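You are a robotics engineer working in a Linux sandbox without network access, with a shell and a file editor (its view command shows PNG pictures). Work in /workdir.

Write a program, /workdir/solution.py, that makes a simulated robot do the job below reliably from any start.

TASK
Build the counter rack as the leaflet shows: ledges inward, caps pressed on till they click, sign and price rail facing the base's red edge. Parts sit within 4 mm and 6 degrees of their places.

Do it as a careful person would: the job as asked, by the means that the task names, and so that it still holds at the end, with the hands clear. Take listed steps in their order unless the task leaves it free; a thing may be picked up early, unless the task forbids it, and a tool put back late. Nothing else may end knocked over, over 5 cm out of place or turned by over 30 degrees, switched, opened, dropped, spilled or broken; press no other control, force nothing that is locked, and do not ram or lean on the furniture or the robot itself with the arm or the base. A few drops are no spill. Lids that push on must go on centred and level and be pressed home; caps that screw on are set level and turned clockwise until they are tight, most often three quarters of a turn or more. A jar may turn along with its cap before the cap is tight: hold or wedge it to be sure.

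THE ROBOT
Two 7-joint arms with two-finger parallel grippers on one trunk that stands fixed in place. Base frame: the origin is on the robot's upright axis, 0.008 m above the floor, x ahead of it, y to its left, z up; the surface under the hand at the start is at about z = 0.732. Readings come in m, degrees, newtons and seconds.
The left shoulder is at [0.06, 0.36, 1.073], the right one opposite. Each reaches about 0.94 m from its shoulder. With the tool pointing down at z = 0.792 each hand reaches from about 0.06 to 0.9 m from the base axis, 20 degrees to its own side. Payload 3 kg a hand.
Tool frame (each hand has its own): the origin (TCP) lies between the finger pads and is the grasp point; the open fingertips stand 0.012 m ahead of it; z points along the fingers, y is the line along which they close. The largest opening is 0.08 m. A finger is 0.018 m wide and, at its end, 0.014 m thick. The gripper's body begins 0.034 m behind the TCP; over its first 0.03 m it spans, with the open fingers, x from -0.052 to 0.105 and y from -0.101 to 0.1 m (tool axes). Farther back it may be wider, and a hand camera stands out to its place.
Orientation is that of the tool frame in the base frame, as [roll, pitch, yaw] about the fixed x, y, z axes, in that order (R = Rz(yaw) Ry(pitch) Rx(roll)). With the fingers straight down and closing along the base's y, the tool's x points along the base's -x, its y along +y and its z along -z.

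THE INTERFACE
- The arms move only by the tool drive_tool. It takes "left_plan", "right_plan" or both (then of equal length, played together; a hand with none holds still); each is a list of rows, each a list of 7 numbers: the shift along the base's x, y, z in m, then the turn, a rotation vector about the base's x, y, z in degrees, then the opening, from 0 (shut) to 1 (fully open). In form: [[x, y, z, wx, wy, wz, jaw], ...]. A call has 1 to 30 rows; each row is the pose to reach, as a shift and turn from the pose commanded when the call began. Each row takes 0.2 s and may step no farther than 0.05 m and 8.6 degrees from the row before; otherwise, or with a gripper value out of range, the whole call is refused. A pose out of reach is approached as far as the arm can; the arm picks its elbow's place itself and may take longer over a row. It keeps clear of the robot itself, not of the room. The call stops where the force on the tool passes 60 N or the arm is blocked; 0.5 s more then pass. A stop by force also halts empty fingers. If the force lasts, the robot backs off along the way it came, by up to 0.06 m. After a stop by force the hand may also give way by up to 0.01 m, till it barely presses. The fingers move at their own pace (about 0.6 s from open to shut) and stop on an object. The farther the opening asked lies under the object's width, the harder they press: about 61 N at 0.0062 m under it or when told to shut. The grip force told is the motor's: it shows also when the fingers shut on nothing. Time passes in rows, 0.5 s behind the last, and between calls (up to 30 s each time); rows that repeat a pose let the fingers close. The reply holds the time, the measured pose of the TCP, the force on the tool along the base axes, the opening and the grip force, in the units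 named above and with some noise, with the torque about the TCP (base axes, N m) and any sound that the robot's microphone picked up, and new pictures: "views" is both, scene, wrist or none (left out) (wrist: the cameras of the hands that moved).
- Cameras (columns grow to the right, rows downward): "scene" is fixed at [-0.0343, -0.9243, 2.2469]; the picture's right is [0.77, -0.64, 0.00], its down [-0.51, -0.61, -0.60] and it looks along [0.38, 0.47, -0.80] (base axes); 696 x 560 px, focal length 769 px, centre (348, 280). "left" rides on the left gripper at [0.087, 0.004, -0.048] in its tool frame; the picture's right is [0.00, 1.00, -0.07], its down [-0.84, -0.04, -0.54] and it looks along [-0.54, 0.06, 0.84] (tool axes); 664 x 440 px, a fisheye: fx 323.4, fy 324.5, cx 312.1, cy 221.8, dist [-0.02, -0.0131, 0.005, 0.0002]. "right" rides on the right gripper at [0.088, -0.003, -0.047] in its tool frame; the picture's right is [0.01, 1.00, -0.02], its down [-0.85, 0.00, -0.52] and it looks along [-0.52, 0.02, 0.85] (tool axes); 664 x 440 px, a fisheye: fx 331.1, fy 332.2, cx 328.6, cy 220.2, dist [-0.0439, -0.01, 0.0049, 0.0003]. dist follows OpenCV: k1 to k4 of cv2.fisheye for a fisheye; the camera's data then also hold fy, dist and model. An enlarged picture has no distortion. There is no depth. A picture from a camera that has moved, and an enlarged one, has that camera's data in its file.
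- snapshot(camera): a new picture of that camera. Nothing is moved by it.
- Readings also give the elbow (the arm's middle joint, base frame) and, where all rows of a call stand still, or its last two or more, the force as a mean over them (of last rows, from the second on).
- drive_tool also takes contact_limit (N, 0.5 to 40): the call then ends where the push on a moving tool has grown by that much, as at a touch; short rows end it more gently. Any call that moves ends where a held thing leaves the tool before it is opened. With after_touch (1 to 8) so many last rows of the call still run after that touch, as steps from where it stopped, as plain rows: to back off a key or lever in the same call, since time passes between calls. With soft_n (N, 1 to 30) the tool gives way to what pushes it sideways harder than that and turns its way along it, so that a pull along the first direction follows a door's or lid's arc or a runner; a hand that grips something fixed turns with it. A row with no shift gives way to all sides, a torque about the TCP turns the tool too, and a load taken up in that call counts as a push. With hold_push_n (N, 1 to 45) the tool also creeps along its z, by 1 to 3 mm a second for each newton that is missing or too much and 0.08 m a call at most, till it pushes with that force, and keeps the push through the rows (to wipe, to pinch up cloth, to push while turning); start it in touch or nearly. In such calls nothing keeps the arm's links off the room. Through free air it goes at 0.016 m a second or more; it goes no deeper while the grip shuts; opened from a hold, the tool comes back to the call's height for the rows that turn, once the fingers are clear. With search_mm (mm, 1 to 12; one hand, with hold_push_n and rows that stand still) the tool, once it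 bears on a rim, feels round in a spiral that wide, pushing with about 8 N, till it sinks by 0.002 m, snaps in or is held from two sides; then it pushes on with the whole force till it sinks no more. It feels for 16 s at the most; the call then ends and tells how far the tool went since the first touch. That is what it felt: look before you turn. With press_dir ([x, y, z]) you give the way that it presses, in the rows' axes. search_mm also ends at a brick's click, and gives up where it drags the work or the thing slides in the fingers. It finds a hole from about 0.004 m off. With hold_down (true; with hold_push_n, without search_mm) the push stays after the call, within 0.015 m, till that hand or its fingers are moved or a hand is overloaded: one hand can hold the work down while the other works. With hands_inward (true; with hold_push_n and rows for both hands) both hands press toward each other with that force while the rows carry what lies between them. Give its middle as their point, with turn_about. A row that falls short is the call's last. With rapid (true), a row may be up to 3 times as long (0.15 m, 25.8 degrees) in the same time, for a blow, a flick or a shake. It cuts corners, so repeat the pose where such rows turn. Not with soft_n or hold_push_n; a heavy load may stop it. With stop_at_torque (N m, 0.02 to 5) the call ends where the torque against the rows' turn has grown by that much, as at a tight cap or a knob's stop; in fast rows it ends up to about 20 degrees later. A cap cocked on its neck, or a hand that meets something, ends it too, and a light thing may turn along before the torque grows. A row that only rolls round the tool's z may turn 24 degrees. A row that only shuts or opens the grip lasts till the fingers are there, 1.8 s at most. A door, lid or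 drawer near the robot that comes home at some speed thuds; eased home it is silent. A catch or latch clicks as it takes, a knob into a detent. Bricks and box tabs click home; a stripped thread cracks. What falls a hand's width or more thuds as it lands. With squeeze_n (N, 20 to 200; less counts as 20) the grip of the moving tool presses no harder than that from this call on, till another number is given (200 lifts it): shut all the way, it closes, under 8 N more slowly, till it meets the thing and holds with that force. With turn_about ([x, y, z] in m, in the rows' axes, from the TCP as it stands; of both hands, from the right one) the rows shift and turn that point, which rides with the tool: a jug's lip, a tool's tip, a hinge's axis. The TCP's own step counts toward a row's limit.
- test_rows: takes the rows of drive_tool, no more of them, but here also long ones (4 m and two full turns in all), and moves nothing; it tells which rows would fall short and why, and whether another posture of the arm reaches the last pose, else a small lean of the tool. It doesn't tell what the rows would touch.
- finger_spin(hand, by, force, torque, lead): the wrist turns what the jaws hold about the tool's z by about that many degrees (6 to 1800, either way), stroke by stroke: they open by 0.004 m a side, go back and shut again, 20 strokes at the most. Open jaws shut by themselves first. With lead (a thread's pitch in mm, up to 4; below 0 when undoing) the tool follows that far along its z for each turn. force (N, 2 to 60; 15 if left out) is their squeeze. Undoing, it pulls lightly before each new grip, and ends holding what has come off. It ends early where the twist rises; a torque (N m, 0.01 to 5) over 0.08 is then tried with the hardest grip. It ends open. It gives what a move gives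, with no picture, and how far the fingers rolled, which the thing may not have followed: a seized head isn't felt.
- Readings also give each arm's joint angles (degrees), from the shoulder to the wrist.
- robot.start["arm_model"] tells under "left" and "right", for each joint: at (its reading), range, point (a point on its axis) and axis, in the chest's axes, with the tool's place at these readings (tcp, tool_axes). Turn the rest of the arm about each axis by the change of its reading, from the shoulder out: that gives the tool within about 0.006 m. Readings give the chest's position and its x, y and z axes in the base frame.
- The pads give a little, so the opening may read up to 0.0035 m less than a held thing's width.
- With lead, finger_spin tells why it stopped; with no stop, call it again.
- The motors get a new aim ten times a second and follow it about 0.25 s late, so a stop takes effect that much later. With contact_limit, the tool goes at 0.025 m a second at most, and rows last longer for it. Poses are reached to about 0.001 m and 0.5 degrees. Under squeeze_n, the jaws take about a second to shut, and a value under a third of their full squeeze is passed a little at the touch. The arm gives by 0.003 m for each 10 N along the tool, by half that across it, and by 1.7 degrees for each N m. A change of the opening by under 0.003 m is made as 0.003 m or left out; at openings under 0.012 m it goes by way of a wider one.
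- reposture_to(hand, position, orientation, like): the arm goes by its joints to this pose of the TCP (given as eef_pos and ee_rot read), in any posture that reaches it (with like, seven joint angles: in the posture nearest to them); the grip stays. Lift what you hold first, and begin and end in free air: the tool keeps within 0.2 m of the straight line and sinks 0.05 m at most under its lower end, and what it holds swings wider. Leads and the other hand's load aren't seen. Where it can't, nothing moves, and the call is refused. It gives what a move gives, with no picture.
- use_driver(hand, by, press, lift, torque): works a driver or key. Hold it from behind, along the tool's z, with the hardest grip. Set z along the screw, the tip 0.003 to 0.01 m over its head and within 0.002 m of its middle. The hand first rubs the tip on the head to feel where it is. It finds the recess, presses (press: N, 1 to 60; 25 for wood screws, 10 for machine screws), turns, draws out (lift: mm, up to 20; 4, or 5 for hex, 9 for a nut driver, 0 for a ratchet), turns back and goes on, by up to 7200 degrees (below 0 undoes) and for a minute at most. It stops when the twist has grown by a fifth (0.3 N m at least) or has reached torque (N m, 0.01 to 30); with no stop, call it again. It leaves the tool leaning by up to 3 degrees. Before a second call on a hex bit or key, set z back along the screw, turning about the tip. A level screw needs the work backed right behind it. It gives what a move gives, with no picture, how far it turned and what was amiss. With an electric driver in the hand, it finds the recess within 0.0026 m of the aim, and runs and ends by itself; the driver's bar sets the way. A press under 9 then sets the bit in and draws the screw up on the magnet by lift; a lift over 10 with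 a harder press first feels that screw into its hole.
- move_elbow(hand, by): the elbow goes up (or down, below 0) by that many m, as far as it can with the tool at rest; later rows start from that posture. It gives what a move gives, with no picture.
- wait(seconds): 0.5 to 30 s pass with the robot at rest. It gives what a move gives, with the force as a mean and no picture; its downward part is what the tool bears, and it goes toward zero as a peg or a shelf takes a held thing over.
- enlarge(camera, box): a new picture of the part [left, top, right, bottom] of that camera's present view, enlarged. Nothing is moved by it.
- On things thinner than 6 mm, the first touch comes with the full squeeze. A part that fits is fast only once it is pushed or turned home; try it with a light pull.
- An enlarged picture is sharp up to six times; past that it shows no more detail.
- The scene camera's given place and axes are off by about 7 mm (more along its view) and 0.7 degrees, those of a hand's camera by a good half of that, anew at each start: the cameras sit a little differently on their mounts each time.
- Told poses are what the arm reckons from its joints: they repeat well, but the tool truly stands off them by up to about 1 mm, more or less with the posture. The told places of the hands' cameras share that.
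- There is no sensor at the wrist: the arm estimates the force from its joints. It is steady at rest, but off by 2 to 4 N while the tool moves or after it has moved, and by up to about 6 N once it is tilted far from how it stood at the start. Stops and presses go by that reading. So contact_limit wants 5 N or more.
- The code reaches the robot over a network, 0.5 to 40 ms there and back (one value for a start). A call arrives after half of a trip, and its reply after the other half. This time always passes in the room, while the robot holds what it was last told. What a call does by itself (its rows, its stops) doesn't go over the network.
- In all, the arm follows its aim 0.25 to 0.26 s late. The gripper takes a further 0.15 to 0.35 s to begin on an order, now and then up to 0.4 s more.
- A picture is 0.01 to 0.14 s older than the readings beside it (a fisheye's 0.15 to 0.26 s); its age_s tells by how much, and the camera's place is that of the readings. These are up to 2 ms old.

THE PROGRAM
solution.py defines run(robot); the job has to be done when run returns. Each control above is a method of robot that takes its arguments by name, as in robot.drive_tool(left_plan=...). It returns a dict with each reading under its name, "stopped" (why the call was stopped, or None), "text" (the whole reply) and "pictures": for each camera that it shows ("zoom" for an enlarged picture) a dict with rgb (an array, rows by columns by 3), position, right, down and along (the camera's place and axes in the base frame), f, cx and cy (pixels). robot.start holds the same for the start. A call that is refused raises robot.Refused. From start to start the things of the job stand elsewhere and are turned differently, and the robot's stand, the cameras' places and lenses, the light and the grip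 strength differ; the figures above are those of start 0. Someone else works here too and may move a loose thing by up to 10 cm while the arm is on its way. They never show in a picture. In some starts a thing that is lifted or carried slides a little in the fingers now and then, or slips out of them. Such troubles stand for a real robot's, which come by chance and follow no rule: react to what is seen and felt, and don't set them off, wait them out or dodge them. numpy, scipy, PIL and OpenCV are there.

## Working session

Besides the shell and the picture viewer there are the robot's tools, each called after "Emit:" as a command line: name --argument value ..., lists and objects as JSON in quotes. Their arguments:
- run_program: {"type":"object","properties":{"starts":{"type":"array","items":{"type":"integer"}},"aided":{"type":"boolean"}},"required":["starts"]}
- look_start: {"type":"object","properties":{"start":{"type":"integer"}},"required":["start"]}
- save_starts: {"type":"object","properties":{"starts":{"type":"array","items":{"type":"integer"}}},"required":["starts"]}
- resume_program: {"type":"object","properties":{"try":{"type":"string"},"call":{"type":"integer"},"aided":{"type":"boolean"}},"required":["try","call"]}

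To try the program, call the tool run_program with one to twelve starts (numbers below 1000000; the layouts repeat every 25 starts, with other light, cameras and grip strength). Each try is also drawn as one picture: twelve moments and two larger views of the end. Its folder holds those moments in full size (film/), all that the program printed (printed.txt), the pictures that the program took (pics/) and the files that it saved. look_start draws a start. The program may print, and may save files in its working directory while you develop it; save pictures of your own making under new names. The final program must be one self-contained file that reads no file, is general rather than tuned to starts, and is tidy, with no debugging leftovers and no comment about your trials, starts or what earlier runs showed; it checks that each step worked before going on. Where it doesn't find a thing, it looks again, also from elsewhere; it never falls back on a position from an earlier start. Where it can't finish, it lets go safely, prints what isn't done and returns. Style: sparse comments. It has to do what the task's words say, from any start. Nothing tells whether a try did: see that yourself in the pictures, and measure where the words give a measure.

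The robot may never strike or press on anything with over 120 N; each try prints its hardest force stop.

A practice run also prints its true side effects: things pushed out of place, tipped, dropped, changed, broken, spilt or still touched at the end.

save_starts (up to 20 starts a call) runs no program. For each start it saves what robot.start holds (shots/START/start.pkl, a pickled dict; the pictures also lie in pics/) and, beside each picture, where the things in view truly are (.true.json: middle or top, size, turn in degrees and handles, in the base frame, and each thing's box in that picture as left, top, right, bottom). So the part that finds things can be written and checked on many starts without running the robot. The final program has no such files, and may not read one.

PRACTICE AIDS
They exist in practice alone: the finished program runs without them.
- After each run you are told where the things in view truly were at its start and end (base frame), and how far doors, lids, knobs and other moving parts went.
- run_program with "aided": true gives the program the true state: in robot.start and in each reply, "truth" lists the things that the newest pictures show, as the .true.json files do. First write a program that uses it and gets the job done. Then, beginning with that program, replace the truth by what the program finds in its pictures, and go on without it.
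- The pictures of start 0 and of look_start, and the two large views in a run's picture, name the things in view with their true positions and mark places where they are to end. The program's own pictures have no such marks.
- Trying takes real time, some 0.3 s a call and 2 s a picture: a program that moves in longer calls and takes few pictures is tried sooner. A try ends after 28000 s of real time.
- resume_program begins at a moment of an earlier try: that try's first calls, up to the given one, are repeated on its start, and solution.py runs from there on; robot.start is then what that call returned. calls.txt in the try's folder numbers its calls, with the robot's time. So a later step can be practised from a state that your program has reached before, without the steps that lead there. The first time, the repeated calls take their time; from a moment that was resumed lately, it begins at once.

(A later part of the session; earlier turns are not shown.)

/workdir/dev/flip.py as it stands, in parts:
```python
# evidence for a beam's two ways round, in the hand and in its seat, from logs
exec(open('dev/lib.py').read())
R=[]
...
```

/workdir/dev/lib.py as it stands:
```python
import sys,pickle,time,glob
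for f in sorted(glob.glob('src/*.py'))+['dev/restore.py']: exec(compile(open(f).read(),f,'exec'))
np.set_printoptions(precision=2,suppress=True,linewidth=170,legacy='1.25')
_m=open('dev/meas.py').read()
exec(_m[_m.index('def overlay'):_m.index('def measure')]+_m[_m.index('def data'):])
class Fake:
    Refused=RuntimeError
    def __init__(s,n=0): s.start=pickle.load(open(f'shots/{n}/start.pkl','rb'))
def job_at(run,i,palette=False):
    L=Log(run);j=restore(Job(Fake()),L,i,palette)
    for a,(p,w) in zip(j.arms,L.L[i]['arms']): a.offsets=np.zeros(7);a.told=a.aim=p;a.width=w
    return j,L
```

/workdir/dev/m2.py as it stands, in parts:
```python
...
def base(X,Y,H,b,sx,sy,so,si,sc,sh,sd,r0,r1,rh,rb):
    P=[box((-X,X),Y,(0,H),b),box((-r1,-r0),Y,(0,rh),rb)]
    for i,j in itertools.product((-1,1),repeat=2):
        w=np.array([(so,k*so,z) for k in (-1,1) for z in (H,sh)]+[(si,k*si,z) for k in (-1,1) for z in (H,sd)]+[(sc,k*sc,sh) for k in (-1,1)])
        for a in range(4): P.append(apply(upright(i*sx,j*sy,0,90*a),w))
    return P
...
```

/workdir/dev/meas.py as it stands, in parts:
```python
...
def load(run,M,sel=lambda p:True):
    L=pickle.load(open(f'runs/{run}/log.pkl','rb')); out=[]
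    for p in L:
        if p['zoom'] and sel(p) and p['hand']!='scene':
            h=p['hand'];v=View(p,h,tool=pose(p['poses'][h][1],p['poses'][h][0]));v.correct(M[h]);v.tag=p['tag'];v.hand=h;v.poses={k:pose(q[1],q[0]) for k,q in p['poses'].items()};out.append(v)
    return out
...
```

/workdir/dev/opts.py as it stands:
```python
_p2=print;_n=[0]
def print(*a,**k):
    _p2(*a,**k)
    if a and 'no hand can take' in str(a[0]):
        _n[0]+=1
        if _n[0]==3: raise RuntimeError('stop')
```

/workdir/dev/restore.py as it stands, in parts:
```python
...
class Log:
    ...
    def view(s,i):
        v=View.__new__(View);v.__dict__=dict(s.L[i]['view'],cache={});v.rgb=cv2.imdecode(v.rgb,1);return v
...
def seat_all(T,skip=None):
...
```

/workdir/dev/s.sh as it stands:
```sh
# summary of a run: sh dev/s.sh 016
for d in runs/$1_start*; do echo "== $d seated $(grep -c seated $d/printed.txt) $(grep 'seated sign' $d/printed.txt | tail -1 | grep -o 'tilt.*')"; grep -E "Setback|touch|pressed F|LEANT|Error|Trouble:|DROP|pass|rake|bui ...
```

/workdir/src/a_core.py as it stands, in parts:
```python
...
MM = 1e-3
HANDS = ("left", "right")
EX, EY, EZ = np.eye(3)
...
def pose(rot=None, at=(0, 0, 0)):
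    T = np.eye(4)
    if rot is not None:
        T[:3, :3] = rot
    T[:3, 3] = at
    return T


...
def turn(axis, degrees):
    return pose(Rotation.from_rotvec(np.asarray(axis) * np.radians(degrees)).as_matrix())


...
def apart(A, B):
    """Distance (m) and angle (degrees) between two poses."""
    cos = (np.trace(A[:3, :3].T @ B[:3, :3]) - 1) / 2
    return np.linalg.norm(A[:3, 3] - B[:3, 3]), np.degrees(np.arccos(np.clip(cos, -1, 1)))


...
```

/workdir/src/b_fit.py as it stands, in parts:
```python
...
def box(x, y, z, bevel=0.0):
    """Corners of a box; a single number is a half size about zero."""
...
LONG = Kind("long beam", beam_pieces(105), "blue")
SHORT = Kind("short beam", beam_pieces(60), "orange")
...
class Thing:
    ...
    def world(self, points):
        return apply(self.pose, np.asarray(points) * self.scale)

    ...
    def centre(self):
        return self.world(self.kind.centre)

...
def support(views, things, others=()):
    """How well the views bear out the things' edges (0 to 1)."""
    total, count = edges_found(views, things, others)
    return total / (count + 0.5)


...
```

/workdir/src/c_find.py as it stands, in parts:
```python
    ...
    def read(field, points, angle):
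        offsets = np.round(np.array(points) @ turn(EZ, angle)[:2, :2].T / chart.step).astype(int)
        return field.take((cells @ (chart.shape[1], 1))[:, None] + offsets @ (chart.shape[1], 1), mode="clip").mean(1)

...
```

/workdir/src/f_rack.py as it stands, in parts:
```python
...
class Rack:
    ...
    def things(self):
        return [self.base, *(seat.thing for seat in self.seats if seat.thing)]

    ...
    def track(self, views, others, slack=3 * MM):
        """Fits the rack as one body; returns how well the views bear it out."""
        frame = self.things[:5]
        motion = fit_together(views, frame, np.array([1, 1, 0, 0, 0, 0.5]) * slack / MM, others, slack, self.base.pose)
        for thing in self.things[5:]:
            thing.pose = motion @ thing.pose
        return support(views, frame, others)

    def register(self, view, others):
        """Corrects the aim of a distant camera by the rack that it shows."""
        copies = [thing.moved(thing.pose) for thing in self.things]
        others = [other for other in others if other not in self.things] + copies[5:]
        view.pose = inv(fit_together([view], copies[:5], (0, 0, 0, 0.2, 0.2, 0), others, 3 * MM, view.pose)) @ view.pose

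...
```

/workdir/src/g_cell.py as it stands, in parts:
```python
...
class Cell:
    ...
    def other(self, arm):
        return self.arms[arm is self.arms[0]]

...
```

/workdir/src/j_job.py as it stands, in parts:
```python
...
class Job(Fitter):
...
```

Emit:
run_program --starts '[357,364,365,366,367]'

```text
start 357: the program ran to its end; ended at 1552 s after 1079 calls; force stops 0; side effects: none; picture: runs/062_start357/film.png
truly, at the start (base frame, m): shelf board middle [0.694, 0.421, 0.761], turned -24.0 degrees; yellow header sign middle [0.916, 0.283, 0.793], turned -83.0 degrees; green price rail middle [0.868, 0.277, 0.774], turned -83.0 degrees; shelf board middle [0.678, 0.199, 0.761], turned 3.0 degrees; counter rack base middle [0.785, -0.031, 0.764], turned -82.0 degrees; long beam middle [0.614, 0.006, 0.755], turned -92.0 degrees; long beam middle [0.568, -0.047, 0.755], turned -91.0 degrees; short beam middle [0.796, -0.203, 0.755], turned 17.0 degrees; short beam middle [0.794, -0.253, 0.755], turned 2.0 degrees; short beam middle [0.782, -0.295, 0.755], turned -1.0 degrees; long beam middle [0.643, -0.311, 0.755], turned -80.0 degrees; long beam middle [0.579, -0.281, 0.755], turned -92.0 degrees; short beam middle [0.821, -0.359, 0.755], turned 2.0 degrees; rack post middle [0.79, -0.413, 0.839], turned 125.0 degrees; rack post middle [0.747, -0.443, 0.839], turned 35.0 degrees; rack post middle [0.832, -0.455, 0.839], turned 30.0 degrees
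truly, at the end (base frame, m): shelf board middle [0.66, -0.025, 0.821], turned -83.0 degrees; yellow header sign middle [0.725, -0.017, 0.932], turned -82.0 degrees; green price rail middle [0.595, -0.033, 0.913], turned -82.0 degrees; shelf board middle [0.66, -0.025, 0.908], turned 98.0 degrees; counter rack base middle [0.66, -0.025, 0.764], turned -82.0 degrees; long beam middle [0.722, -0.017, 0.813], turned 98.0 degrees; long beam middle [0.599, -0.034, 0.813], turned -82.0 degrees; short beam middle [0.675, -0.129, 0.813], turned 8.0 degrees; short beam middle [0.646, 0.08, 0.813], turned -172.0 degrees; short beam middle [0.675, -0.129, 0.9], turned 8.0 degrees; long beam middle [0.721, -0.016, 0.9], turned 98.0 degrees; long beam middle [0.599, -0.034, 0.9], turned -82.0 degrees; short beam middle [0.646, 0.079, 0.9], turned -172.0 degrees; rack post middle [0.584, 0.072, 0.839], turned -82.0 degrees; rack post middle [0.708, 0.089, 0.839], turned -172.0 degrees; rack post middle [0.613, -0.139, 0.839], turned 8.0 degrees
                                                                                                                                                                                                                                                                                                                                                                                                                                                                                                                                                                                                                                                                                                                                                                                                                                                                                                                                                                                                                                                                                                                                                                                                                                                                                                                                                                                                    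                                                                                                                                                                                                                                                                                                                                                                                                                                                                                                                                                                                                                                                                                                                                                                                                                                                                                                                                                                                                                                                                                                                                                                     
real 1699 cpu 163 mem 446

start 364: the program ran to its end; ended at 1652 s after 1127 calls; force stops 0; side effects: none; picture: runs/062_start364/film.png
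truly, at the start (base frame, m): shelf board middle [0.62, 0.502, 0.751], turned 20.0 degrees; yellow header sign middle [0.863, 0.39, 0.784], turned -99.0 degrees; green price rail middle [0.814, 0.398, 0.764], turned -99.0 degrees; shelf board middle [0.632, 0.331, 0.751], turned 8.0 degrees; counter rack base middle [0.79, 0.101, 0.754], turned -83.0 degrees; long beam middle [0.65, 0.05, 0.745], turned -84.0 degrees; long beam middle [0.566, 0.086, 0.745], turned -98.0 degrees; short beam middle [0.793, -0.072, 0.745], turned 13.0 degrees; short beam middle [0.814, -0.112, 0.745], turned 13.0 degrees; short beam middle [0.834, -0.167, 0.745], turned 0.0 degrees; long beam middle [0.67, -0.177, 0.745], turned -76.0 degrees; long beam middle [0.608, -0.229, 0.745], turned -67.0 degrees; short beam middle [0.801, -0.219, 0.745], turned 6.0 degrees; rack post middle [0.912, -0.266, 0.832], turned 80.0 degrees; rack post middle [0.858, -0.257, 0.832], turned -10.0 degrees; rack post middle [0.911, -0.327, 0.832], turned -10.0 degrees
truly, at the end (base frame, m): shelf board middle [0.629, 0.03, 0.813], turned 96.0 degrees; yellow header sign middle [0.696, 0.037, 0.929], turned -83.0 degrees; green price rail middle [0.56, 0.022, 0.909], turned -84.0 degrees; shelf board middle [0.628, 0.03, 0.904], turned 97.0 degrees; counter rack base middle [0.628, 0.03, 0.754], turned -83.0 degrees; long beam middle [0.565, 0.023, 0.895], turned -84.0 degrees; long beam middle [0.693, 0.037, 0.805], turned 97.0 degrees; short beam middle [0.641, -0.079, 0.805], turned 7.0 degrees; short beam middle [0.617, 0.139, 0.805], turned -174.0 degrees; short beam middle [0.642, -0.078, 0.895], turned 7.0 degrees; long beam middle [0.565, 0.023, 0.805], turned -83.0 degrees; long beam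 middle [0.693, 0.037, 0.895], turned 97.0 degrees; short beam middle [0.616, 0.138, 0.895], turned -174.0 degrees; rack post middle [0.681, 0.147, 0.832], turned -173.0 degrees; rack post middle [0.706, -0.072, 0.832], turned 97.0 degrees; rack post middle [0.552, 0.132, 0.832], turned -84.0 degrees
                                                                                                                                                                                                                                                                                                                                                                                                                                                                                                                                                                                                                                                                                                                                                                                                                                                                                                                                                                                                                                                                                                                                                                                                                                                                                                                                                                                                                                                                                                                                                                                                                                                                                                                                                                                                                                                                                                                                                                                                                                                                                                                                                                                  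                                                                                                                                                                                                                                                                                                                                                                                       
real 1820 cpu 181 mem 420

start 365: the program ran to its end; ended at 1506 s after 1020 calls; force stops 0; side effects: none; picture: runs/062_start365/film.png
truly, at the start (base frame, m): shelf board middle [0.717, 0.386, 0.754], turned -4.0 degrees; yellow header sign middle [0.934, 0.215, 0.788], turned -109.0 degrees; green price rail middle [0.885, 0.232, 0.767], turned 71.0 degrees; shelf board middle [0.697, 0.188, 0.754], turned -9.0 degrees; counter rack base middle [0.773, -0.055, 0.757], turned -99.0 degrees; long beam middle [0.615, -0.066, 0.748], turned -78.0 degrees; long beam middle [0.542, -0.073, 0.748], turned -95.0 degrees; short beam middle [0.798, -0.232, 0.748], turned -13.0 degrees; short beam middle [0.786, -0.27, 0.748], turned -10.0 degrees; short beam middle [0.8, -0.322, 0.748], turned 8.0 degrees; long beam middle [0.624, -0.347, 0.748], turned -85.0 degrees; long beam middle [0.557, -0.354, 0.748], turned -83.0 degrees; short beam middle [0.821, -0.368, 0.748], turned -2.0 degrees; rack post middle [0.841, -0.448, 0.837], turned 89.0 degrees; rack post middle [0.786, -0.447, 0.837], turned -1.0 degrees; rack post middle [0.851, -0.51, 0.837], turned -3.0 degrees
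truly, at the end (base frame, m): shelf board middle [0.65, -0.055, 0.818], turned -99.0 degrees; yellow header sign middle [0.719, -0.066, 0.936], turned -99.0 degrees; green price rail middle [0.58, -0.044, 0.916], turned -99.0 degrees; shelf board middle [0.651, -0.054, 0.91], turned -99.0 degrees; counter rack base middle [0.649, -0.055, 0.757], turned -99.0 degrees; long beam middle [0.715, -0.066, 0.809], turned 81.0 degrees; long beam middle [0.715, -0.065, 0.902], turned 81.0 degrees; short beam middle [0.633, -0.165, 0.902], turned -9.0 degrees; short beam middle [0.633, -0.166, 0.809], turned -9.0 degrees; short beam middle [0.667, 0.056, 0.809], turned 171.0 degrees; long beam middle [0.585, -0.045, 0.809], turned -99.0 degrees; long beam middle [0.585, -0.044, 0.902], turned -99.0 degrees; short beam middle [0.667, 0.056, 0.902], turned 171.0 degrees; rack post middle [0.733, 0.047, 0.837], turned 171.0 degrees; rack post middle [0.567, -0.156, 0.837], turned -9.0 degrees; rack post middle [0.699, -0.177, 0.837], turned 81.0 degrees
                                                                                                                                                                                                                                                                                                                                                                                                                                                                                                                                                                                                                                                                                                                                                                                                                                                                                                                                                                                                                                                                                                                                                                                                                                                                                                                                                                                          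                                                                                                                                                                                                                                                                                                                                                                                                                                                                                                                                                                                                                                                                                                                                                                                                                                                                                                                                                                                                                                                                                                                                                                               
real 1724 cpu 164 mem 409

start 366: the program ran to its end; ended at 1713 s after 1138 calls; force stops 0; side effects: none; picture: runs/062_start366/film.png
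truly, at the start (base frame, m): shelf board middle [0.635, 0.491, 0.759], turned 0.0 degrees; yellow header sign middle [0.898, 0.381, 0.792], turned -102.0 degrees; green price rail middle [0.851, 0.39, 0.772], turned 78.0 degrees; shelf board middle [0.642, 0.305, 0.759], turned -3.0 degrees; counter rack base middle [0.762, 0.062, 0.763], turned -80.0 degrees; long beam middle [0.613, 0.045, 0.754], turned -88.0 degrees; long beam middle [0.548, 0.112, 0.754], turned -77.0 degrees; short beam middle [0.776, -0.112, 0.754], turned -3.0 degrees; short beam middle [0.802, -0.153, 0.754], turned 12.0 degrees; short beam middle [0.814, -0.187, 0.754], turned 15.0 degrees; long beam middle [0.643, -0.292, 0.754], turned -74.0 degrees; long beam middle [0.579, -0.202, 0.754], turned -87.0 degrees; short beam middle [0.84, -0.235, 0.754], turned 4.0 degrees; rack post middle [0.838, -0.286, 0.837], turned 104.0 degrees; rack post middle [0.787, -0.299, 0.837], turned 14.0 degrees; rack post middle [0.862, -0.34, 0.837], turned 14.0 degrees
truly, at the end (base frame, m): shelf board middle [0.628, 0.053, 0.82], turned 100.0 degrees; yellow header sign middle [0.692, 0.065, 0.93], turned -80.0 degrees; green price rail middle [0.563, 0.042, 0.911], turned -80.0 degrees; shelf board middle [0.628, 0.054, 0.906], turned -80.0 degrees; counter rack base middle [0.628, 0.054, 0.763], turned -80.0 degrees; long beam middle [0.689, 0.064, 0.811], turned 100.0 degrees; long beam middle [0.567, 0.043, 0.811], turned -80.0 degrees; short beam middle [0.61, 0.157, 0.812], turned -170.0 degrees; short beam middle [0.647, -0.049, 0.898], turned 11.0 degrees; short beam middle [0.647, -0.05, 0.812], turned 10.0 degrees; long beam middle [0.689, 0.065, 0.898], turned 100.0 degrees;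 long beam middle [0.568, 0.043, 0.898], turned -80.0 degrees; short beam middle [0.609, 0.157, 0.898], turned -170.0 degrees; rack post middle [0.671, 0.169, 0.837], turned -170.0 degrees; rack post middle [0.585, -0.062, 0.837], turned 10.0 degrees; rack post middle [0.548, 0.147, 0.837], turned -80.0 degrees
                                                                                                                                                                                                                                                                                                                                                                                                                                                                                                                                                                                                                                                                                                                                                                                                                                                                                                                                                                                                                                                                                                                                                                                                                                                                                                                                                                                                                                                                                                                                                                                                                                                                                                                                                                                                                                                                                                                                                                                                                                                                                                                                                                       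                                                                                                                                                                                                                                                                                                                                                                                                  
real 1873 cpu 206 mem 417

start 367: the program ran to its end; ended at 1467 s after 1010 calls; force stops 0; side effects: none; picture: runs/062_start367/film.png
truly, at the start (base frame, m): shelf board middle [0.654, 0.478, 0.767], turned 27.0 degrees; yellow header sign middle [0.878, 0.333, 0.8], turned -103.0 degrees; green price rail middle [0.829, 0.345, 0.78], turned -103.0 degrees; shelf board middle [0.658, 0.282, 0.767], turned 11.0 degrees; counter rack base middle [0.768, 0.056, 0.77], turned -82.0 degrees; long beam middle [0.629, 0.018, 0.761], turned -90.0 degrees; long beam middle [0.563, 0.045, 0.761], turned -88.0 degrees; short beam middle [0.813, -0.131, 0.761], turned -10.0 degrees; short beam middle [0.834, -0.173, 0.761], turned -10.0 degrees; short beam middle [0.835, -0.239, 0.761], turned -9.0 degrees; long beam middle [0.638, -0.224, 0.761], turned -90.0 degrees; long beam middle [0.582, -0.23, 0.761], turned -92.0 degrees; short beam middle [0.839, -0.276, 0.761], turned -5.0 degrees; rack post middle [0.85, -0.343, 0.848], turned 73.0 degrees; rack post middle [0.801, -0.322, 0.848], turned -22.0 degrees; rack post middle [0.837, -0.402, 0.848], turned -23.0 degrees
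truly, at the end (base frame, m): shelf board middle [0.653, 0.034, 0.829], turned 98.0 degrees; yellow header sign middle [0.721, 0.043, 0.944], turned -82.0 degrees; green price rail middle [0.586, 0.024, 0.924], turned -82.0 degrees; shelf board middle [0.654, 0.034, 0.919], turned 98.0 degrees; counter rack base middle [0.654, 0.034, 0.77], turned -82.0 degrees; long beam middle [0.717, 0.044, 0.911], turned 98.0 degrees; long beam middle [0.718, 0.043, 0.821], turned 98.0 degrees; short beam middle [0.67, -0.073, 0.911], turned 8.0 degrees; short beam middle [0.639, 0.143, 0.821], turned -172.0 degrees; short beam middle [0.639, 0.142, 0.911], turned -172.0 degrees; long beam middle [0.591, 0.025, 0.821], turned -82.0 degrees; long beam middle [0.591, 0.026, 0.911], turned -82.0 degrees; short beam middle [0.669, -0.074, 0.821], turned 8.0 degrees; rack post middle [0.575, 0.134, 0.848], turned -82.0 degrees; rack post middle [0.734, -0.065, 0.848], turned 98.0 degrees; rack post middle [0.605, -0.083, 0.848], turned 8.0 degrees
                                                                                                                                                                                                                                                                                                                                                                                                                                                                                                                                                                                                                                                                                                                                                                                                                                                                                                                                                                                                                                                                                                                                                                                                                                                                                                                                                                                                     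                                                                                                                                                                                                                                                                                                                                                                                                                                                                                                                                                                                                                                                                                                                                                                                                                                                                                                                                                                                                                                                                                                                                                                    
real 1661 cpu 156 mem 411
```

```bash
cd /workdir && : > dev/opts.py; sh dev/s.sh 062 14 | cut -c1-100; cat > dev/leg2.py <<'E'
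import glob,re,numpy as np
rows=[]
for d in sorted(glob.glob('runs/0[456]*_start*')):
    try: P=open(d+'/printed.txt').read().split('\n');T={int(l.split()[0]):l for l in open(d+'/trace.txt')}
    except Exception: continue
    def pos(c):
        while c not in T: c-=1
        a=re.findall(r'\[([^\]]*)\]',T[c]);return np.array(eval(a[0]))*1e3,np.array(eval(a[1]))
    name=None
    for l in P:
        m=re.match(r'\[(\d+)/(\d+)\]\s+(.*)',l)
        if not m: continue
        c,v,t=int(m[1]),int(m[2]),m[3]
        if t.startswith('mount'): name=t[6:];c1=None
        if t.startswith('track'): tr=t
        if name and 'lower' in name and 'beam' in name:
            if t.startswith('leg 1'): c1=c
            if t.startswith('leg 2') and c1:
                (p1,f1),(p2,f2)=pos(c1),pos(c)
                n=sum('reaches' in T.get(k,'') or 'changed by as much' in T.get(k,'') for k in (c-1,c))
                rows.append((d[5:],name,v,np.round((p2-p1)[:2],1),f2-f1,tr,n))
for kind in (('left','right'),('front','rear')):
    R=[r for r in rows if r[1].split()[1] in kind];s=np.array([np.linalg.norm(r[3]) for r in R]);fz=np.array([r[4][2] for r in R])
    print(kind,len(R),np.percentile(s,[50,90,97,100]).round(1),'fz',np.percentile(fz,[50,90,97,100]).round(1),'stops',sum(r[6]>0 for r in R))
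    for r in sorted(R,key=lambda r:-np.linalg.norm(r[3]))[:8]+sorted(R,key=lambda r:-r[4][2])[:5]: print('  ',r[:4],r[4].round(1),r[5],r[6])
E
python3 dev/leg2.py
```

```text
== runs/062_start357 seated 38 tilt 3.7
[351/67] Setback: a short beam is not where it was
[942/188] rake price rail [-32.5   -3.69  -0.  ] [0.88 0.28 0.79] [ 0.34  0.04 -0.94] [-0.
[1079/212] The rack is built.
== runs/062_start364 seated 42 tilt 3.8
[88/23] Setback: a long beam is not where it was
[952/185] Setback: the cap 3 may not sit right
[1127/218] The rack is built.
== runs/062_start365 seated 52 tilt 3.6
[834/173] rake price rail [-34.3   11.55   0.  ] [0.9  0.23 0.79] [ 0.47 -0.16 -0.87] [-0.
[880/182] rake price rail [-14.79   4.94   0.  ] [0.88 0.23 0.79] [ 0.32 -0.11 -0.94] [-0.
[886/183] Setback: a price rail stands otherwise than it seemed
[905/187] rake price rail [-22.47   7.48   0.  ] [0.89 0.23 0.79] [ 0.32 -0.11 -0.94] [ 0.
[1020/208] The rack is built.
== runs/062_start366 seated 53 tilt 3.8
[217/40] Setback: a post slipped out of the fingers
[270/53] pass [0.56 0.24 0.94] [-0.04 -0.82 -0.57] [-0.04  0.58 -0.82] [  0.     0.   160.
[692/148] Setback: a long beam is not where it was
[1006/206] Setback: the rack has moved
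[1050/216] rake price rail [-47.12   9.87   0.  ] [0.87 0.38 0.79] [ 0.33 -0.07 -0.94] [-0
[1057/217] Setback: a price rail stands otherwise than it seemed
[1074/221] rake price rail [-46.82  13.31   0.  ] [0.88 0.39 0.79] [ 0.33 -0.09 -0.94] [-0
[1138/234] The rack is built.
== runs/062_start367 seated 47 tilt 4.0
[742/153] Setback: a cap is not where it was
[1010/207] The rack is built.
('left', 'right') 164 [0.5 1.1 1.8 4.7] fz [0.8 2.6 3.2 6.1] stops 0
   ('041_start303', 'lower right beam right', 75, array([0.7, 4.6])) [0.  5.2 6.1] track 0.93 0.81 [-0.04  2.54] 0.5 0.04 0
   ('054_start321', 'lower left beam right', 73, array([ 0.8, -4.4])) [-1.3 -0.7 -0.5] track 0.87 0.81 [-0.43 -4.25] 0.83 0.06 0
   ('043_start308', 'lower left beam right', 143, array([ 2., -1.])) [-1.5 -0.7  1.4] track 0.72 0.72 [ 0.42 -0.46] 0.26 0.14 0
   ('054_start324', 'lower left beam right', 76, array([ 0.3, -2.1])) [-0.9 -1.1  0.1] track 0.83 0.84 [ 0.06 -1.92] 0.25 0.08 0
   ('044_start317', 'lower left beam right', 70, array([ 0.9, -1.8])) [-1.4 -0.5  2.3] track 0.84 0.79 [ 0.17 -1.5 ] 0.26 0.03 0
   ('054_start325', 'lower left beam right', 67, array([-0.3, -1.8])) [-2.8 -1.7  2.5] track 0.86 0.79 [-0.13 -0.08] 0.13 0.09 0
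   ('059_start356', 'lower left beam right', 79, array([-1.1,  1.3])) [ 1.3 -1.7  1.2] track 0.88 0.84 [-0.2   0.18] 0.05 0.05 0
   ('043_start307', 'lower left beam right', 73, array([ 0.4, -1.6])) [ 0.  -0.2 -0.1] track 0.82 0.78 [ 0.01 -1.28] 0.34 0.02 0
   ('041_start303', 'lower right beam right', 75, array([0.7, 4.6])) [0.  5.2 6.1] track 0.93 0.81 [-0.04  2.54] 0.5 0.04 0
   ('040_start214', 'lower right beam right', 88, array([0., 0.])) [ 0.4 -1.1  4.9] track 0.91 0.86 [-0.4  -0.13] 0.01 0.06 0
   ('052_start318', 'lower left beam right', 87, array([0.1, 0.5])) [-0.3 -1.2  4. ] track 0.86 0.81 [ 0.06 -0.39] 0.04 0.01 0
   ('043_start310', 'lower right beam right', 82, array([ 0.9, -0.1])) [-0.8  0.4  3.9] track 0.87 0.82 [0.08 0.14] 0.03 0.09 0
   ('058_start346', 'lower right beam right', 98, array([-0.4,  0.1])) [2.8 0.8 3.3] track 0.81 0.80 [-0.12  0.39] 0.12 0.02 0
('front', 'rear') 153 [0.6 1.2 1.5 2.8] fz [1.5 3.6 4.5 6.9] stops 2
   ('056_start333', 'lower rear beam right', 136, array([-2.7,  0.8])) [-7.   1.5  2.9] track 0.75 0.85 [-0.96  0.51] 0.07 0.07 0
   ('043_start311', 'lower front beam right', 100, array([ 2.5, -0.7])) [5.1 0.8 0.2] track 0.74 0.65 [ 0.21 -0.36] 0.01 0.09 0
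   ('062_start364', 'lower rear beam right', 107, array([1.6, 1.2])) [-1.3  1.   0.8] track 0.79 0.70 [0.2  0.19] 0.06 0.04 0
   ('041_start303', 'lower rear beam right', 93, array([-1.2, -1.1])) [-1.   0.1  2.7] track 0.84 0.75 [-1.91 -0.22] 0.77 0.08 0
   ('059_start355', 'lower rear beam right', 106, array([0.8, 1.3])) [1.7 0.1 1.4] track 0.84 0.76 [0.67 0.2 ] 0.21 0.02 0
   ('057_start340', 'lower rear beam right', 96, array([-1.4,  0.6])) [ 0.8 -2.2  3.3] track 0.82 0.78 [-1.11  0.63] 0.14 0.16 0
   ('043_start307', 'lower rear beam right', 91, array([ 0.1, -1.5])) [-0.4  0.9  2.2] track 0.72 0.85 [-0.09 -0.26] 0.04 0.01 0
   ('055_start322', 'lower rear beam right', 109, array([-0.6, -1.3])) [0.1 1.3 2.2] track 0.74 0.86 [-0.15 -0.29] 0.09 0.05 0
   ('040_start23', 'lower front beam right', 106, array([0.4, 0.3])) [3.  0.8 6.9] track 0.88 0.92 [ 0.11 -0.05] 0.0 0.08 1
   ('054_start319', 'lower rear beam right', 87, array([-0.3, -0.3])) [-2.7  2.6  6. ] track 0.92 0.80 [-0.43  0.33] 0.09 0.08 0
   ('052_start318', 'lower front beam right', 96, array([0.1, 0.7])) [ 1.7 -2.5  5.5] track 0.88 0.89 [0.06 0.13] 0.04 0.03 0
   ('062_start366', 'lower front beam right', 113, array([0.3, 0.1])) [-0.6 -1.4  4.6] track 0.89 0.77 [-0.07  0.2 ] 0.08 0.11 0
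   ('054_start320', 'lower rear beam right', 94, array([-0.5, -1.2])) [1.3 0.2 4.5] track 0.82 0.83 [-0.92 -0.5 ] 0.46 0.05 0
```

```bash
cd /workdir && grep -n "" runs/054_start321/printed.txt | awk -F'[][/]' '$3>=67 && $3<=76' | cut -c1-130; grep -n "" runs/041_start303/printed.txt | awk -F'[][/]' '$3>=69 && $3<=78' | cut -c1-130; sed -n '/def overlay/,/def measure/p' dev/meas.py | head -40
```

```text
119:[356/67]    confirm short beam 0.96 [-0.15 -0.16] 0.09
120:[359/67]    width 4.0 4.8
121:[360/67] mount lower left beam right
122:[367/69]    track 0.72 0.84 [-0.5   0.39] 0.06 0.06
123:[367/69]    grip 0.94 [0.91 0.94] [-1.25  0.05  0.37] [-0.09 -0.35 -0.05]
124:[371/69]    leg 0 [-0.33 -0.06 -0.88] [-0.13  0.29 -0.19] [1.8 0.2 0.7]
125:[374/71]    track 0.86 0.85 [0.24 0.11] 0.1 0.1
126:[374/71]    grip 0.88 [0.93 0.75] [-0.95  0.33  0.65] [ 0.19 -0.37  0.21]
127:[379/71]    leg 1 [-0.41  0.44 -0.07] [ 0.28  0.03 -0.24] [-0.5  0.5  0. ]
128:[382/73]    track 0.87 0.81 [-0.43 -4.25] 0.83 0.06
129:[384/73]    leg 2 [-0.12  0.28  0.43] [0.28 0.03 0.15] [-1.8 -0.2 -0.5]
130:[389/75]    seated lower left beam 0.94 [ 1.09 -0.24  0.34] [-0.2  -0.29  0.1 ] True tilt 0.3
131:[389/75]    costs [[2.6], [3.0], [3.0]]
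132:[389/75] take short beam right [ 0.76 -0.21  0.75] 0 [-36.13   0.    24.87] [-0.34  0.   -0.94]
133:[395/76]    confirm short beam 0.98 [0.14 0.1 ] 0.11
134:[398/76]    width 4.0 4.8
135:[399/76] mount lower right beam right
122:[351/69]    track 0.83 0.82 [ 0.16 -0.25] 0.03 0.04
123:[351/69]    grip 0.92 [0.96 0.81] [-0.43 -0.16 -0.94] [ 0.15 -0.27 -0.05]
124:[355/69]    leg 0 [-0.05  0.27  0.44] [-0.02 -0.03  0.32] [0.3 0.5 0. ]
125:[358/71]    track 0.84 0.81 [-0.13  0.09] 0.16 0.05
126:[358/71]    grip 0.95 [0.94 0.82] [-0.34  0.15  0.66] [ 0.06  2.58 -0.14]
127:[362/73]    track 0.83 0.88 [0.1  0.11] 0.03 0.03
128:[362/73]    grip 0.86 [0.76 0.9 ] [ 0.89 -0.04 -0.11] [-0.06  1.2   0.1 ]
129:[367/73]    leg 1 [ 1.66 -3.45 -0.02] [-0.57 -0.24 -1.09] [ 0.3 -5.2  0.8]
130:[370/75]    track 0.93 0.81 [-0.04  2.54] 0.5 0.04
131:[373/75]    leg 2 [ 1.86 -0.05  4.27] [ 0.18 -1.15 -0.06] [0.3 0.  6.9]
132:[378/77]    seated lower right beam 0.94 [0.43 0.98 1.89] [ 0.49 -0.13  0.67] True tilt 0.5
133:[378/77]    costs [[4.0], [2.6], [5.2]]
134:[378/77] take short beam right [ 0.77 -0.3   0.75] 0 [-39.27   0.    27.95] [-0.42  0.   -0.91]
135:[382/78]    confirm short beam 0.97 [-0.07  0.15] 0.0
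136:[385/78]    width 3.8 4.9
137:[386/78] mount lower left beam right
def overlay(view,things,others=(),size=660,crop=True,pts=None):
    ms=[Marks(view,t,[*things,*others],spacing=3) for t in things]
    uv=np.concatenate([m.uv for m in ms]) if pts is None else view.project(pts)
    if crop and len(uv):
        lo,hi=uv.min(0)-12,uv.max(0)+12
    else: lo,hi=np.zeros(2),view.size
    k=size/max(hi-lo)
    im=cv2.warpAffine(view.rgb[...,::-1],np.array([[k,0,-lo[0]*k],[0,k,-lo[1]*k]]),(size,size),flags=cv2.INTER_CUBIC)
    for m in ms:
        for p,o,s in zip((m.uv-lo)*k,m.step,m.step):
            cv2.circle(im,tuple(np.round(p*8).astype(int)),6,(0,255,0) if o else (255,255,0) if s else (255,0,255),-1,cv2.LINE_AA,3)
    return im
def sheet(ims,out='pics/m1.png',cols=3):
    ims=list(ims)
    while len(ims)%cols: ims.append(np.zeros_like(ims[0]))
    cv2.imwrite(out,np.vstack([np.hstack(ims[i:i+cols]) for i in range(0,len(ims),cols)]))
def measure(views,build,dims,poses,free,stages=(4,2,1,.6,.4,.4),dspread=2,fixed=(),tint=None):
```

```bash
cd /workdir; sed -n '1,320p' src/e_plan.py | sed -n '8,268p'
```

```text
class Bench:
    """The top's height, and its sides as rows of outward normal and distance."""

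    def __init__(self, level, sides):
        self.level, self.sides = level, np.array(sides)

    def margin(self, points):
        """How far inside the top's edges the points are."""
        return (self.sides[:, 2] - points[..., :2] @ self.sides[:, :2].T).min(-1)


class Room:
    """What a hand and its load have to keep clear of."""

    def __init__(self, things, bench=None):
        cloud = np.concatenate([[-EZ], *(thing.world(thing.kind.skin) for thing in things)])
        self.cloud, self.bench = np.ascontiguousarray(cloud[np.argsort(cloud[:, 2])].T), bench

    def near(self, corners, margin=AMPLE):
        low, high = corners.min(0) - margin, corners.max(0) + margin
        x, y, _ = above = self.cloud[:, np.searchsorted(self.cloud[2], low[2]):]
        return above[:, (x > low[0]) & (x < high[0]) & (y > low[1]) & (y < high[1])].T

    def gap(self, thing):
        corners = thing.corners
        points = self.near(corners)
        nearest = thing.kind.gaps(thing.local(points)).min() if len(points) else AMPLE
        return min(nearest, corners[:, 2].min() - self.bench.level if self.bench else AMPLE, AMPLE)

    def finger_gap(self, tool, width):
        return min(map(self.gap, fingers(tool, width)))

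    def hand_gap(self, arm, tool):
        return min(map(self.gap, [Thing(HAND, tool), *arm.limbs(tool)]))

    def arm_gap(self, arm, tool):
        """The least gap of the arm and its load; the bench's edge counts as a wall for the load's middle."""
        gap = min(self.hand_gap(arm, tool), self.finger_gap(tool, max(arm.jaw, arm.width)))
        if arm.held:
            load = arm.held.moved(tool @ arm.grip)
            gap = min(gap, self.gap(load), max(self.bench.margin(load.centre), 0) + 7 * MM)
        return gap

    def hazard(self, arm, tools):
        """For each two poses: how much of the way between them the load is so near the edge that it could topple off."""
        if not arm.held:
            return 0
        middles = np.array([arm.held.moved(T @ arm.grip).centre for T in tools])
        margins = self.bench.margin(np.linspace(middles[:, None], middles, 7))
        return ramp(margins, 0.08 + 0.55 * np.ptp(arm.held.corners[:, 2]), 0).mean(0)

    def route(self, arm, start, goal):
        """Corner poses of a short, clear way to the goal, or None."""
        ends = [(T, self.arm_gap(arm, T) - 1.5 * MM) for T in (start, goal)]
        limit = max(1.0, *arm.strain([start, goal]) + 0.02)
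        nodes = [start, goal]
        for T, up in itertools.product((start, goal), (0, 0.04, 0.08, 0.12, 0.17, 0.23, 0.3)):
            inward = unit((arm.shoulder - T[:3, 3]) * (1, 1, 0))
            across = np.cross(EZ, inward)
            asides = 0, 0.05 * inward, 0.14 * inward, 0.07 * EX, 0.02 * across, -0.02 * across
            ways = [(aside, 0) for aside in asides] + [(0, 25)]
            if not up or T[2, 3] + up < self.bench.level + 0.46:
                nodes += [pose(turn(across, lean)[:3, :3] @ T[:3, :3], T[:3, 3] + up * EZ + aside)
                          for aside, lean in ways[not up:]]
        nodes = np.array(nodes)
        marks = np.hstack([nodes[:, :3, 3], 0.2 * nodes[:, :3, 2]])
        costs = np.linalg.norm(marks[:, None] - marks, axis=2) * (1 + 15 * self.hazard(arm, nodes)) + 0.02

        @functools.cache
        def clear(i, j, margin):
            poses = arm.between(nodes[i], nodes[j], 0.015, 5)
            return arm.strain(poses).max() <= limit and all(
                self.arm_gap(arm, T) >= min(margin, *(gap + 10 * margin * apart(T, end)[0] for end, gap in ends))
                for T in poses[::3] + poses[1::3] + poses[2::3])

        for margin in (20 * MM, 6 * MM, min(6 * MM, *(gap for _, gap in ends))):
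            free = [k < 2 or clear(k, k, margin) for k in range(len(nodes))]
            lengths = np.outer(free, free) * costs
            while (before := dijkstra(lengths, indices=0, return_predecessors=True)[1])[1] >= 0:
                legs = [(before[1], 1)]
                while legs[0][0]:
                    legs.insert(0, (before[legs[0][0]], legs[0][0]))
                blocked = next((leg for leg in legs if not clear(*leg, margin)), None)
                if not blocked:
                    return [nodes[j] for _, j in legs]
                lengths[blocked] = 0
        return None


# tool: where the tool goes, in the thing's frame. grip: the thing in the tool's frame once the pads have squared it.
Grasp = namedtuple("Grasp", "tool grip width cost")


@functools.cache
def grasps_for(kind, scale):
    grasps = []

    def add(x, y, z, yaws, width, pitches, cost=0.0, roll=0):
        for yaw, pitch in itertools.product(yaws, pitches):
            at = np.array([x, y, z]) * MM * scale
            tool, squared = (tool_pose(at, yaw, pitch, k) @ shift(z=-7 * MM) for k in (roll, 0))
            beyond_view = apply(inv(squared), kind.corners * scale)[:, 0].max() > 0.082
            grasps.append(Grasp(tool, inv(squared), width * MM * scale,
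                                cost + abs(x + y) / 80 + (abs(pitch) + 3 * abs(roll)) / 40 + 1.5 * beyond_view))

    if kind in (LONG, SHORT):
        spots = range(-96, 97, 12) if kind is LONG else (0, *(side * x for x in range(16, 50, 3) for side in (-1, 1)))
        for x, (z, cost) in itertools.product(spots, ((14, 0), (19, 0.4), (22, 1), (24, 2))):
            add(x, 0, z, (0, 180), 5, range(-30, 31, 10 if kind is LONG else 5), cost)
        for x, roll in itertools.product(np.linspace(-0.8, 0.8, 9) * kind.high[0] / MM, (-24, -16, -8, 8, 16, 24)):
            add(x, 0, 21, (0, 180), 5, range(-30, 31, 10), 2, roll)
    elif kind is POST:
        for z, cost in ((160, 0), (163, 0.3)):
            add(0, 0, z, QUARTERS, 18, range(-45, 46, 5), cost)
        for z in (25, 85):
            add(0, 0, z, QUARTERS, 18, (-120, -90, 90, 120), 8)
    elif kind is BOARD:
        for y in (-20, 0, 20):
            add(0, y, 22, (90, 270), 12, range(-30, 31, 10))
    elif kind is CAP:
        for z, cost in ((8.5, 0), (11, 0.3)):
            add(0, 0, z, QUARTERS, 23.2, range(-50, 51, 5), cost)
    elif kind is BASE:
        for i, j in CORNERS:
            add(70 * i, 115 * j, 27, [-90 * j], 26.6, range(-20, 11, 10))
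    else:
        middle, size = (k(kind.pieces[0], axis=0) / MM for k in (np.mean, np.ptp))
        top = middle[2] + size[2] / 2
        for x, roll in itertools.product(range(-70, 71, 14), range(-24, 25, 4)):
            for depth, cost in ((3, 0), (0.5, 1.5)) if roll or kind is RAIL else [(10, 0)]:
                add(x, middle[1], top - depth, (0, 180), size[1], range(-30, 31, 10), cost, roll)
    return grasps


def square_grasps(kind, scale):
    return [grasp for grasp in grasps_for(kind, scale) if np.allclose(grasp.tool, inv(grasp.grip))]


def lying_grasps(thing):
    """Grasps from above, across a thing that lies in any way."""
    spans, axes, grasps = np.ptp(thing.kind.pieces[0], axis=0), thing.pose[:3, :3].T, []
    end = spans.max() * thing.scale / 2 - 3 * MM
    spots = np.linspace(-end, end, 2 * int(end / 0.012) + 1) if end > 0.012 else [0]
    for axis in axes[(spans > 0.6 * spans.max()) & (np.abs(axes[:, 2]) < 0.9)]:
        level = unit(np.cross(EZ, axis))
        own = max([*axes, *-axes], key=lambda other: other @ level)
        for across in [level] if own @ level > 0.995 else [level, own]:
            frame = inv(thing.pose) @ pose(np.column_stack([axis, across, np.cross(axis, across)]), thing.centre)
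            pieces = [apply(inv(frame), piece * thing.scale) for piece in thing.kind.pieces]
            for x, lift in itertools.product(spots, (1.1 * MM, 6.2 * MM, 9 * MM)):
                near, between = ([piece for piece in pieces if piece[:, 0].min() - k < x < piece[:, 0].max() + k]
                                 for k in (11.5 * MM, 3 * MM))
                tips = np.concatenate(near)[:, 2].min() + lift
                _, y, z = np.concatenate([piece for piece in near if piece[:, 2].max() > tips - MM] or near).T
                bite, width = min(z[y < y.min() + MM].max(), z[y > y.max() - MM].max()) - tips, np.ptp(y)
                for yaw, pitch in itertools.product((0, 180), range(-45, 46, 15)):
                    cos, sin = np.abs(turn(EZ, pitch)[:2, 0])
                    at = x, y.min() + width / 2, tips + (5 * cos + 9 * sin) * MM
                    tool = frame @ tool_pose(at, yaw, pitch) @ shift(z=-7 * MM)
                    cost = abs(x) / 0.08 + (abs(x) == end) + 2 * sin + (own @ across < 0.98)
                    cost += 1.7 * crowding(bite - 2 * MM * sin, 0, 9 * MM)
                    if cost < np.inf and width < 0.074 and len(between) == len(near):
                        grasps.append(Grasp(tool, inv(tool), width, cost))
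    return grasps


def all_grasps(thing):
    return grasps_for(thing.kind, thing.scale) + (lying_grasps(thing) if tilt_of(thing.pose) > 8 else [])


def hooks(thing, direction, width=0.0, asides=(0, -0.025, 0.025, -0.05, 0.05, -0.075, 0.075)):
    """Tool poses with the fingertips behind a thing's top, or failing that pressed on it, to slide it in a direction."""
    heading, found = np.degrees(np.arctan2(direction[1], direction[0])), []
    frame = upright(*thing.centre, heading)
    points = apply(inv(frame), thing.world(thing.kind.skin))
    for aside in asides:
        if not points[:, 1].min() < aside < points[:, 1].max():
            continue
        x, _, z = points[np.abs(points[:, 1] - aside) < 0.018].T / MM
        edge = x[z > z.max() - 1.5].min()
        spots = [(edge - 3.5, z.max(), depth, cost) for depth, cost in ((9, 0), (5, 1), (3, 2.5))]
        spots += [(k, z[np.abs(x - k) < 10].max() - 3, 0, 3.5) for k in np.arange(x.min() + 6, x.max(), 12)]
        for (along, up, depth, cost), yaw, lean, camera in itertools.product(
                spots, range(-30, 31, 15), range(0, 61, 10), (0, 180)):
            face = tool_pose((along * MM, aside, up * MM), yaw, lean)
            tool = inv(thing.pose) @ frame @ face @ shift(9 * MM, 0, (depth - 12) * MM) @ turn(EZ, camera)
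            cost += (aside / 0.035) ** 2 + lean / 30 + abs(yaw) * (0.03 + 4 * width)
            found.append(Grasp(tool, inv(tool), width, cost))
    return found


def shoves(base, side):
    """Tool poses with the spread fingertips slanting against the base's left (1) or right (-1) edge."""
    edge = np.array([0, side * (140 * base.scale + 3.5), 11 * base.scale]) * MM
    tools = [tool_pose(edge - x * EX, -90 * side, -lean) @ turn(EZ, 180) @ shift(z=-12 * MM)
             for x in (0, 0.015, 0.03) for lean in range(45, 56, 2)]
    return [Grasp(tool, inv(tool), 0.06, -100 * tool[0, 3]) for tool in tools]


def from_above(grasp):
    """Whether a hand with this grasp can stand the thing upright."""
    return grasp.grip[2, 2] < -0.6 and abs(grasp.grip[1, 2]) < 0.4


def undercuts(kind, grasp):
    """Whether a finger lies under a part of the upright thing, so that the hand can't leave it upward."""
    return abs(grasp.grip[1, 2]) > 0.5 or kind is POST and grasp.tool[2, 3] < (TIERS[1] + 3) * MM


def hover(thing, grasp, by):
    """The tool's pose so far above a grasp, in line with the faces that it grips."""
    across = thing.pose[:3, :3] @ grasp.grip[1, :3]
    return pose(at=by * unit(EZ - across[2] * across)) @ thing.pose @ grasp.tool


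def opening(width, wide=False):
    return min(width + (13 if wide else 8) * MM, 0.08)


def crowding(gap, least, enough):
    """What a gap costs: nothing if it is enough, and no end under the least."""
    return np.inf if gap < least else 3 * max(0, (enough - gap) / (enough - least)) ** 2


def filled_in(way, step=12 * MM):
    """Poses all along a way that doesn't turn."""
    return np.concatenate([np.linspace(A, B, int(apart(A, B)[0] / step) + 2) for A, B in zip(way, way[1:])])


def carrying(grasps, way):
    """For each grasp, the tool's poses that bring the thing along a way."""
    return np.array(way)[None] @ inv([grasp.grip for grasp in grasps])[:, None]


class Station:
    """The tool's way to a place for each grasp, and what each grasp costs there."""

    def __init__(self, room, arm, grasps, tools, leeway=0.0):
        self.room, self.arm, self.grasps, self.tools, self.leeway = room, arm, grasps, np.array(tools), leeway
        strain = arm.strain(self.tools).reshape(len(grasps), -1).max(1)
        self.effort = np.where(strain < 0.95 + 30 * leeway, 2 * strain ** 3, np.inf)
        for miss in arm.misses:
            self.shun(miss, MISSED)
        self.crowding = functools.cache(self.crowding)

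    def shun(self, tool, cost):
        """Adds a cost to the grasps that end near this pose."""
        self.effort[np.all(np.abs(self.tools[:, -1] - tool) < (0.2, 0.2, 0.2, 0.015), axis=(1, 2))] += cost

    def crowding(self, k):
        hand, tips = self.room.hand_gap(self.arm, self.tools[k, -1]), AMPLE
        for tool in filled_in(self.tools[k, ::-1]):
            hand = min(hand, self.room.gap(Thing(HAND, tool)))
            tips = min(tips, self.room.finger_gap(tool, opening(self.grasps[k].width)))
            cost = crowding(hand + self.leeway, 1.5 * MM, 8 * MM) + crowding(tips + self.leeway, 0.8 * MM, 3 * MM)
            if cost == np.inf:
                break
        return cost
```

```bash
cd /workdir && cat > dev/drag.py <<'E'
exec(open('dev/lib.py').read())
rng=np.random.default_rng(0);out=[]
for run in sys.argv[2:]:
    L=Log(run);idx=[i for i,e in enumerate(L.L) if 'line_up' in e['by'] and e['held'] is not None]
    for i in idx:
        e=L.L[i]
        T=L.things(i);held=T[e['held']]
        deep=held.kind in (LONG,SHORT) and held.centre[2]<e['bench'][0]+.12
        if not deep and rng.random()>.25: continue
        near,far=L.view(i),L.view(i+1)
        j=Job(Fake())
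        for a,(p,w) in zip(j.arms,e['arms']): a.offsets=np.zeros(7);a.told=a.aim=p;a.width=w
        a=j.arms[HANDS.index(near.hand)];near.blockers,far.blockers=j.other(a).parts,a.parts
        R=seat_all(T,held);P0=[t.pose for t in R.things];F0=far.pose
        def reset(M):
            for t,P in zip(R.things,P0): t.pose=M@P
            far.pose=F0
        pts=box(.07,.115,0.)
        def state():
            n=support([near],R.things[:5],T);f0=support([far],R.things[:5],T);R.register(far,T);f=support([far],R.things[:5],T);ang=apart(far.pose,F0)[1];far.pose=F0
            return R.base.world(pts),n,f0,f,ang
        ref=None
        for d in (0,1,1):
            B=P0[0];ang=rng.uniform(0,360);M=B@pose(at=d*rng.uniform(3,8)*MM*turn(EZ,ang)[:3,0])@turn(EZ,d*rng.uniform(-1.3,1.3))@inv(B)
            reset(M);R.track([near],T,2.5*MM);s0=state()
            if ref is None: ref=s0[0]
            R.track([far],T,8*MM);c=R.base.world(pts);R.track([near],T,2.5*MM);s1=state()
            err=lambda p:np.linalg.norm(p-ref,axis=1).max()*1e3
            out.append((run,i,held.kind.name,deep,d,err(s0[0]),err(c),err(s1[0]),*s0[1:],*s1[1:]))
pickle.dump(out,open(sys.argv[1],'wb'))
E
export OMP_NUM_THREADS=1; time (python3 dev/drag.py data/d1.pkl 062_357 062_364 062_365 062_366 059_356 052_1227 & python3 dev/drag.py data/d2.pkl 062_367 059_350 059_352 059_354 054_321 052_1264; wait)
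cat > dev/drag2.py <<'E'
import pickle,numpy as np
np.set_printoptions(precision=2,suppress=True,linewidth=170)
O=pickle.load(open('data/d1.pkl','rb'))+pickle.load(open('data/d2.pkl','rb'))
A=np.array([o[3:] for o in O],float)
for deep in (0,1):
  for d in (0,1):
    B=A[(A[:,0]==deep)&(A[:,1]==d)];print('deep',deep,'drag',d,len(B),'>1.5:',(B[:,2:5]>1.5).sum(0),'>3:',(B[:,2:5]>3).sum(0),np.percentile(B[:,2:5],[50,90],axis=0).ravel())
for o,a in zip(O,A):
    if a[1]==0 and a[4]>1.0 or a[1]==1 and a[4]>2.5: print(o[:3],a)
E
python3 dev/drag2.py | head -50
```

```text
deep 0 drag 0 86 >1.5: [0 9 0] >3: [0 1 0] [0.   0.77 0.01 0.   1.41 0.15]
deep 0 drag 1 172 >1.5: [108  18   1] >3: [95  2  1] [4.13 0.77 0.01 9.61 1.49 0.13]
deep 1 drag 0 98 >1.5: [ 0 11  0] >3: [0 2 0] [0.   0.83 0.01 0.   1.51 0.04]
deep 1 drag 1 196 >1.5: [136  23   2] >3: [128   6   2] [ 4.92  0.84  0.01 10.45  1.57  0.04]
('062_366', 109, 'long beam') [ 1.    1.   12.39 13.85  7.74  0.4   0.23  0.24  0.04  0.66  0.28  0.36  0.37]
('062_366', 202, 'sign') [ 0.    1.   10.33  7.61  9.39  0.34  0.41  0.48  0.15  0.37  0.43  0.53  0.21]
('059_356', 84, 'short beam') [ 1.    1.   13.45 12.37 13.45  0.36  0.27  0.29  0.39  0.36  0.27  0.29  0.39]
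('059_352', 101, 'long beam') [1.   0.   0.   0.85 1.31 0.86 0.53 0.86 0.08 0.81 0.71 0.72 0.01]
real	1m46.085s
user	3m23.478s
sys	0m0.679s
```

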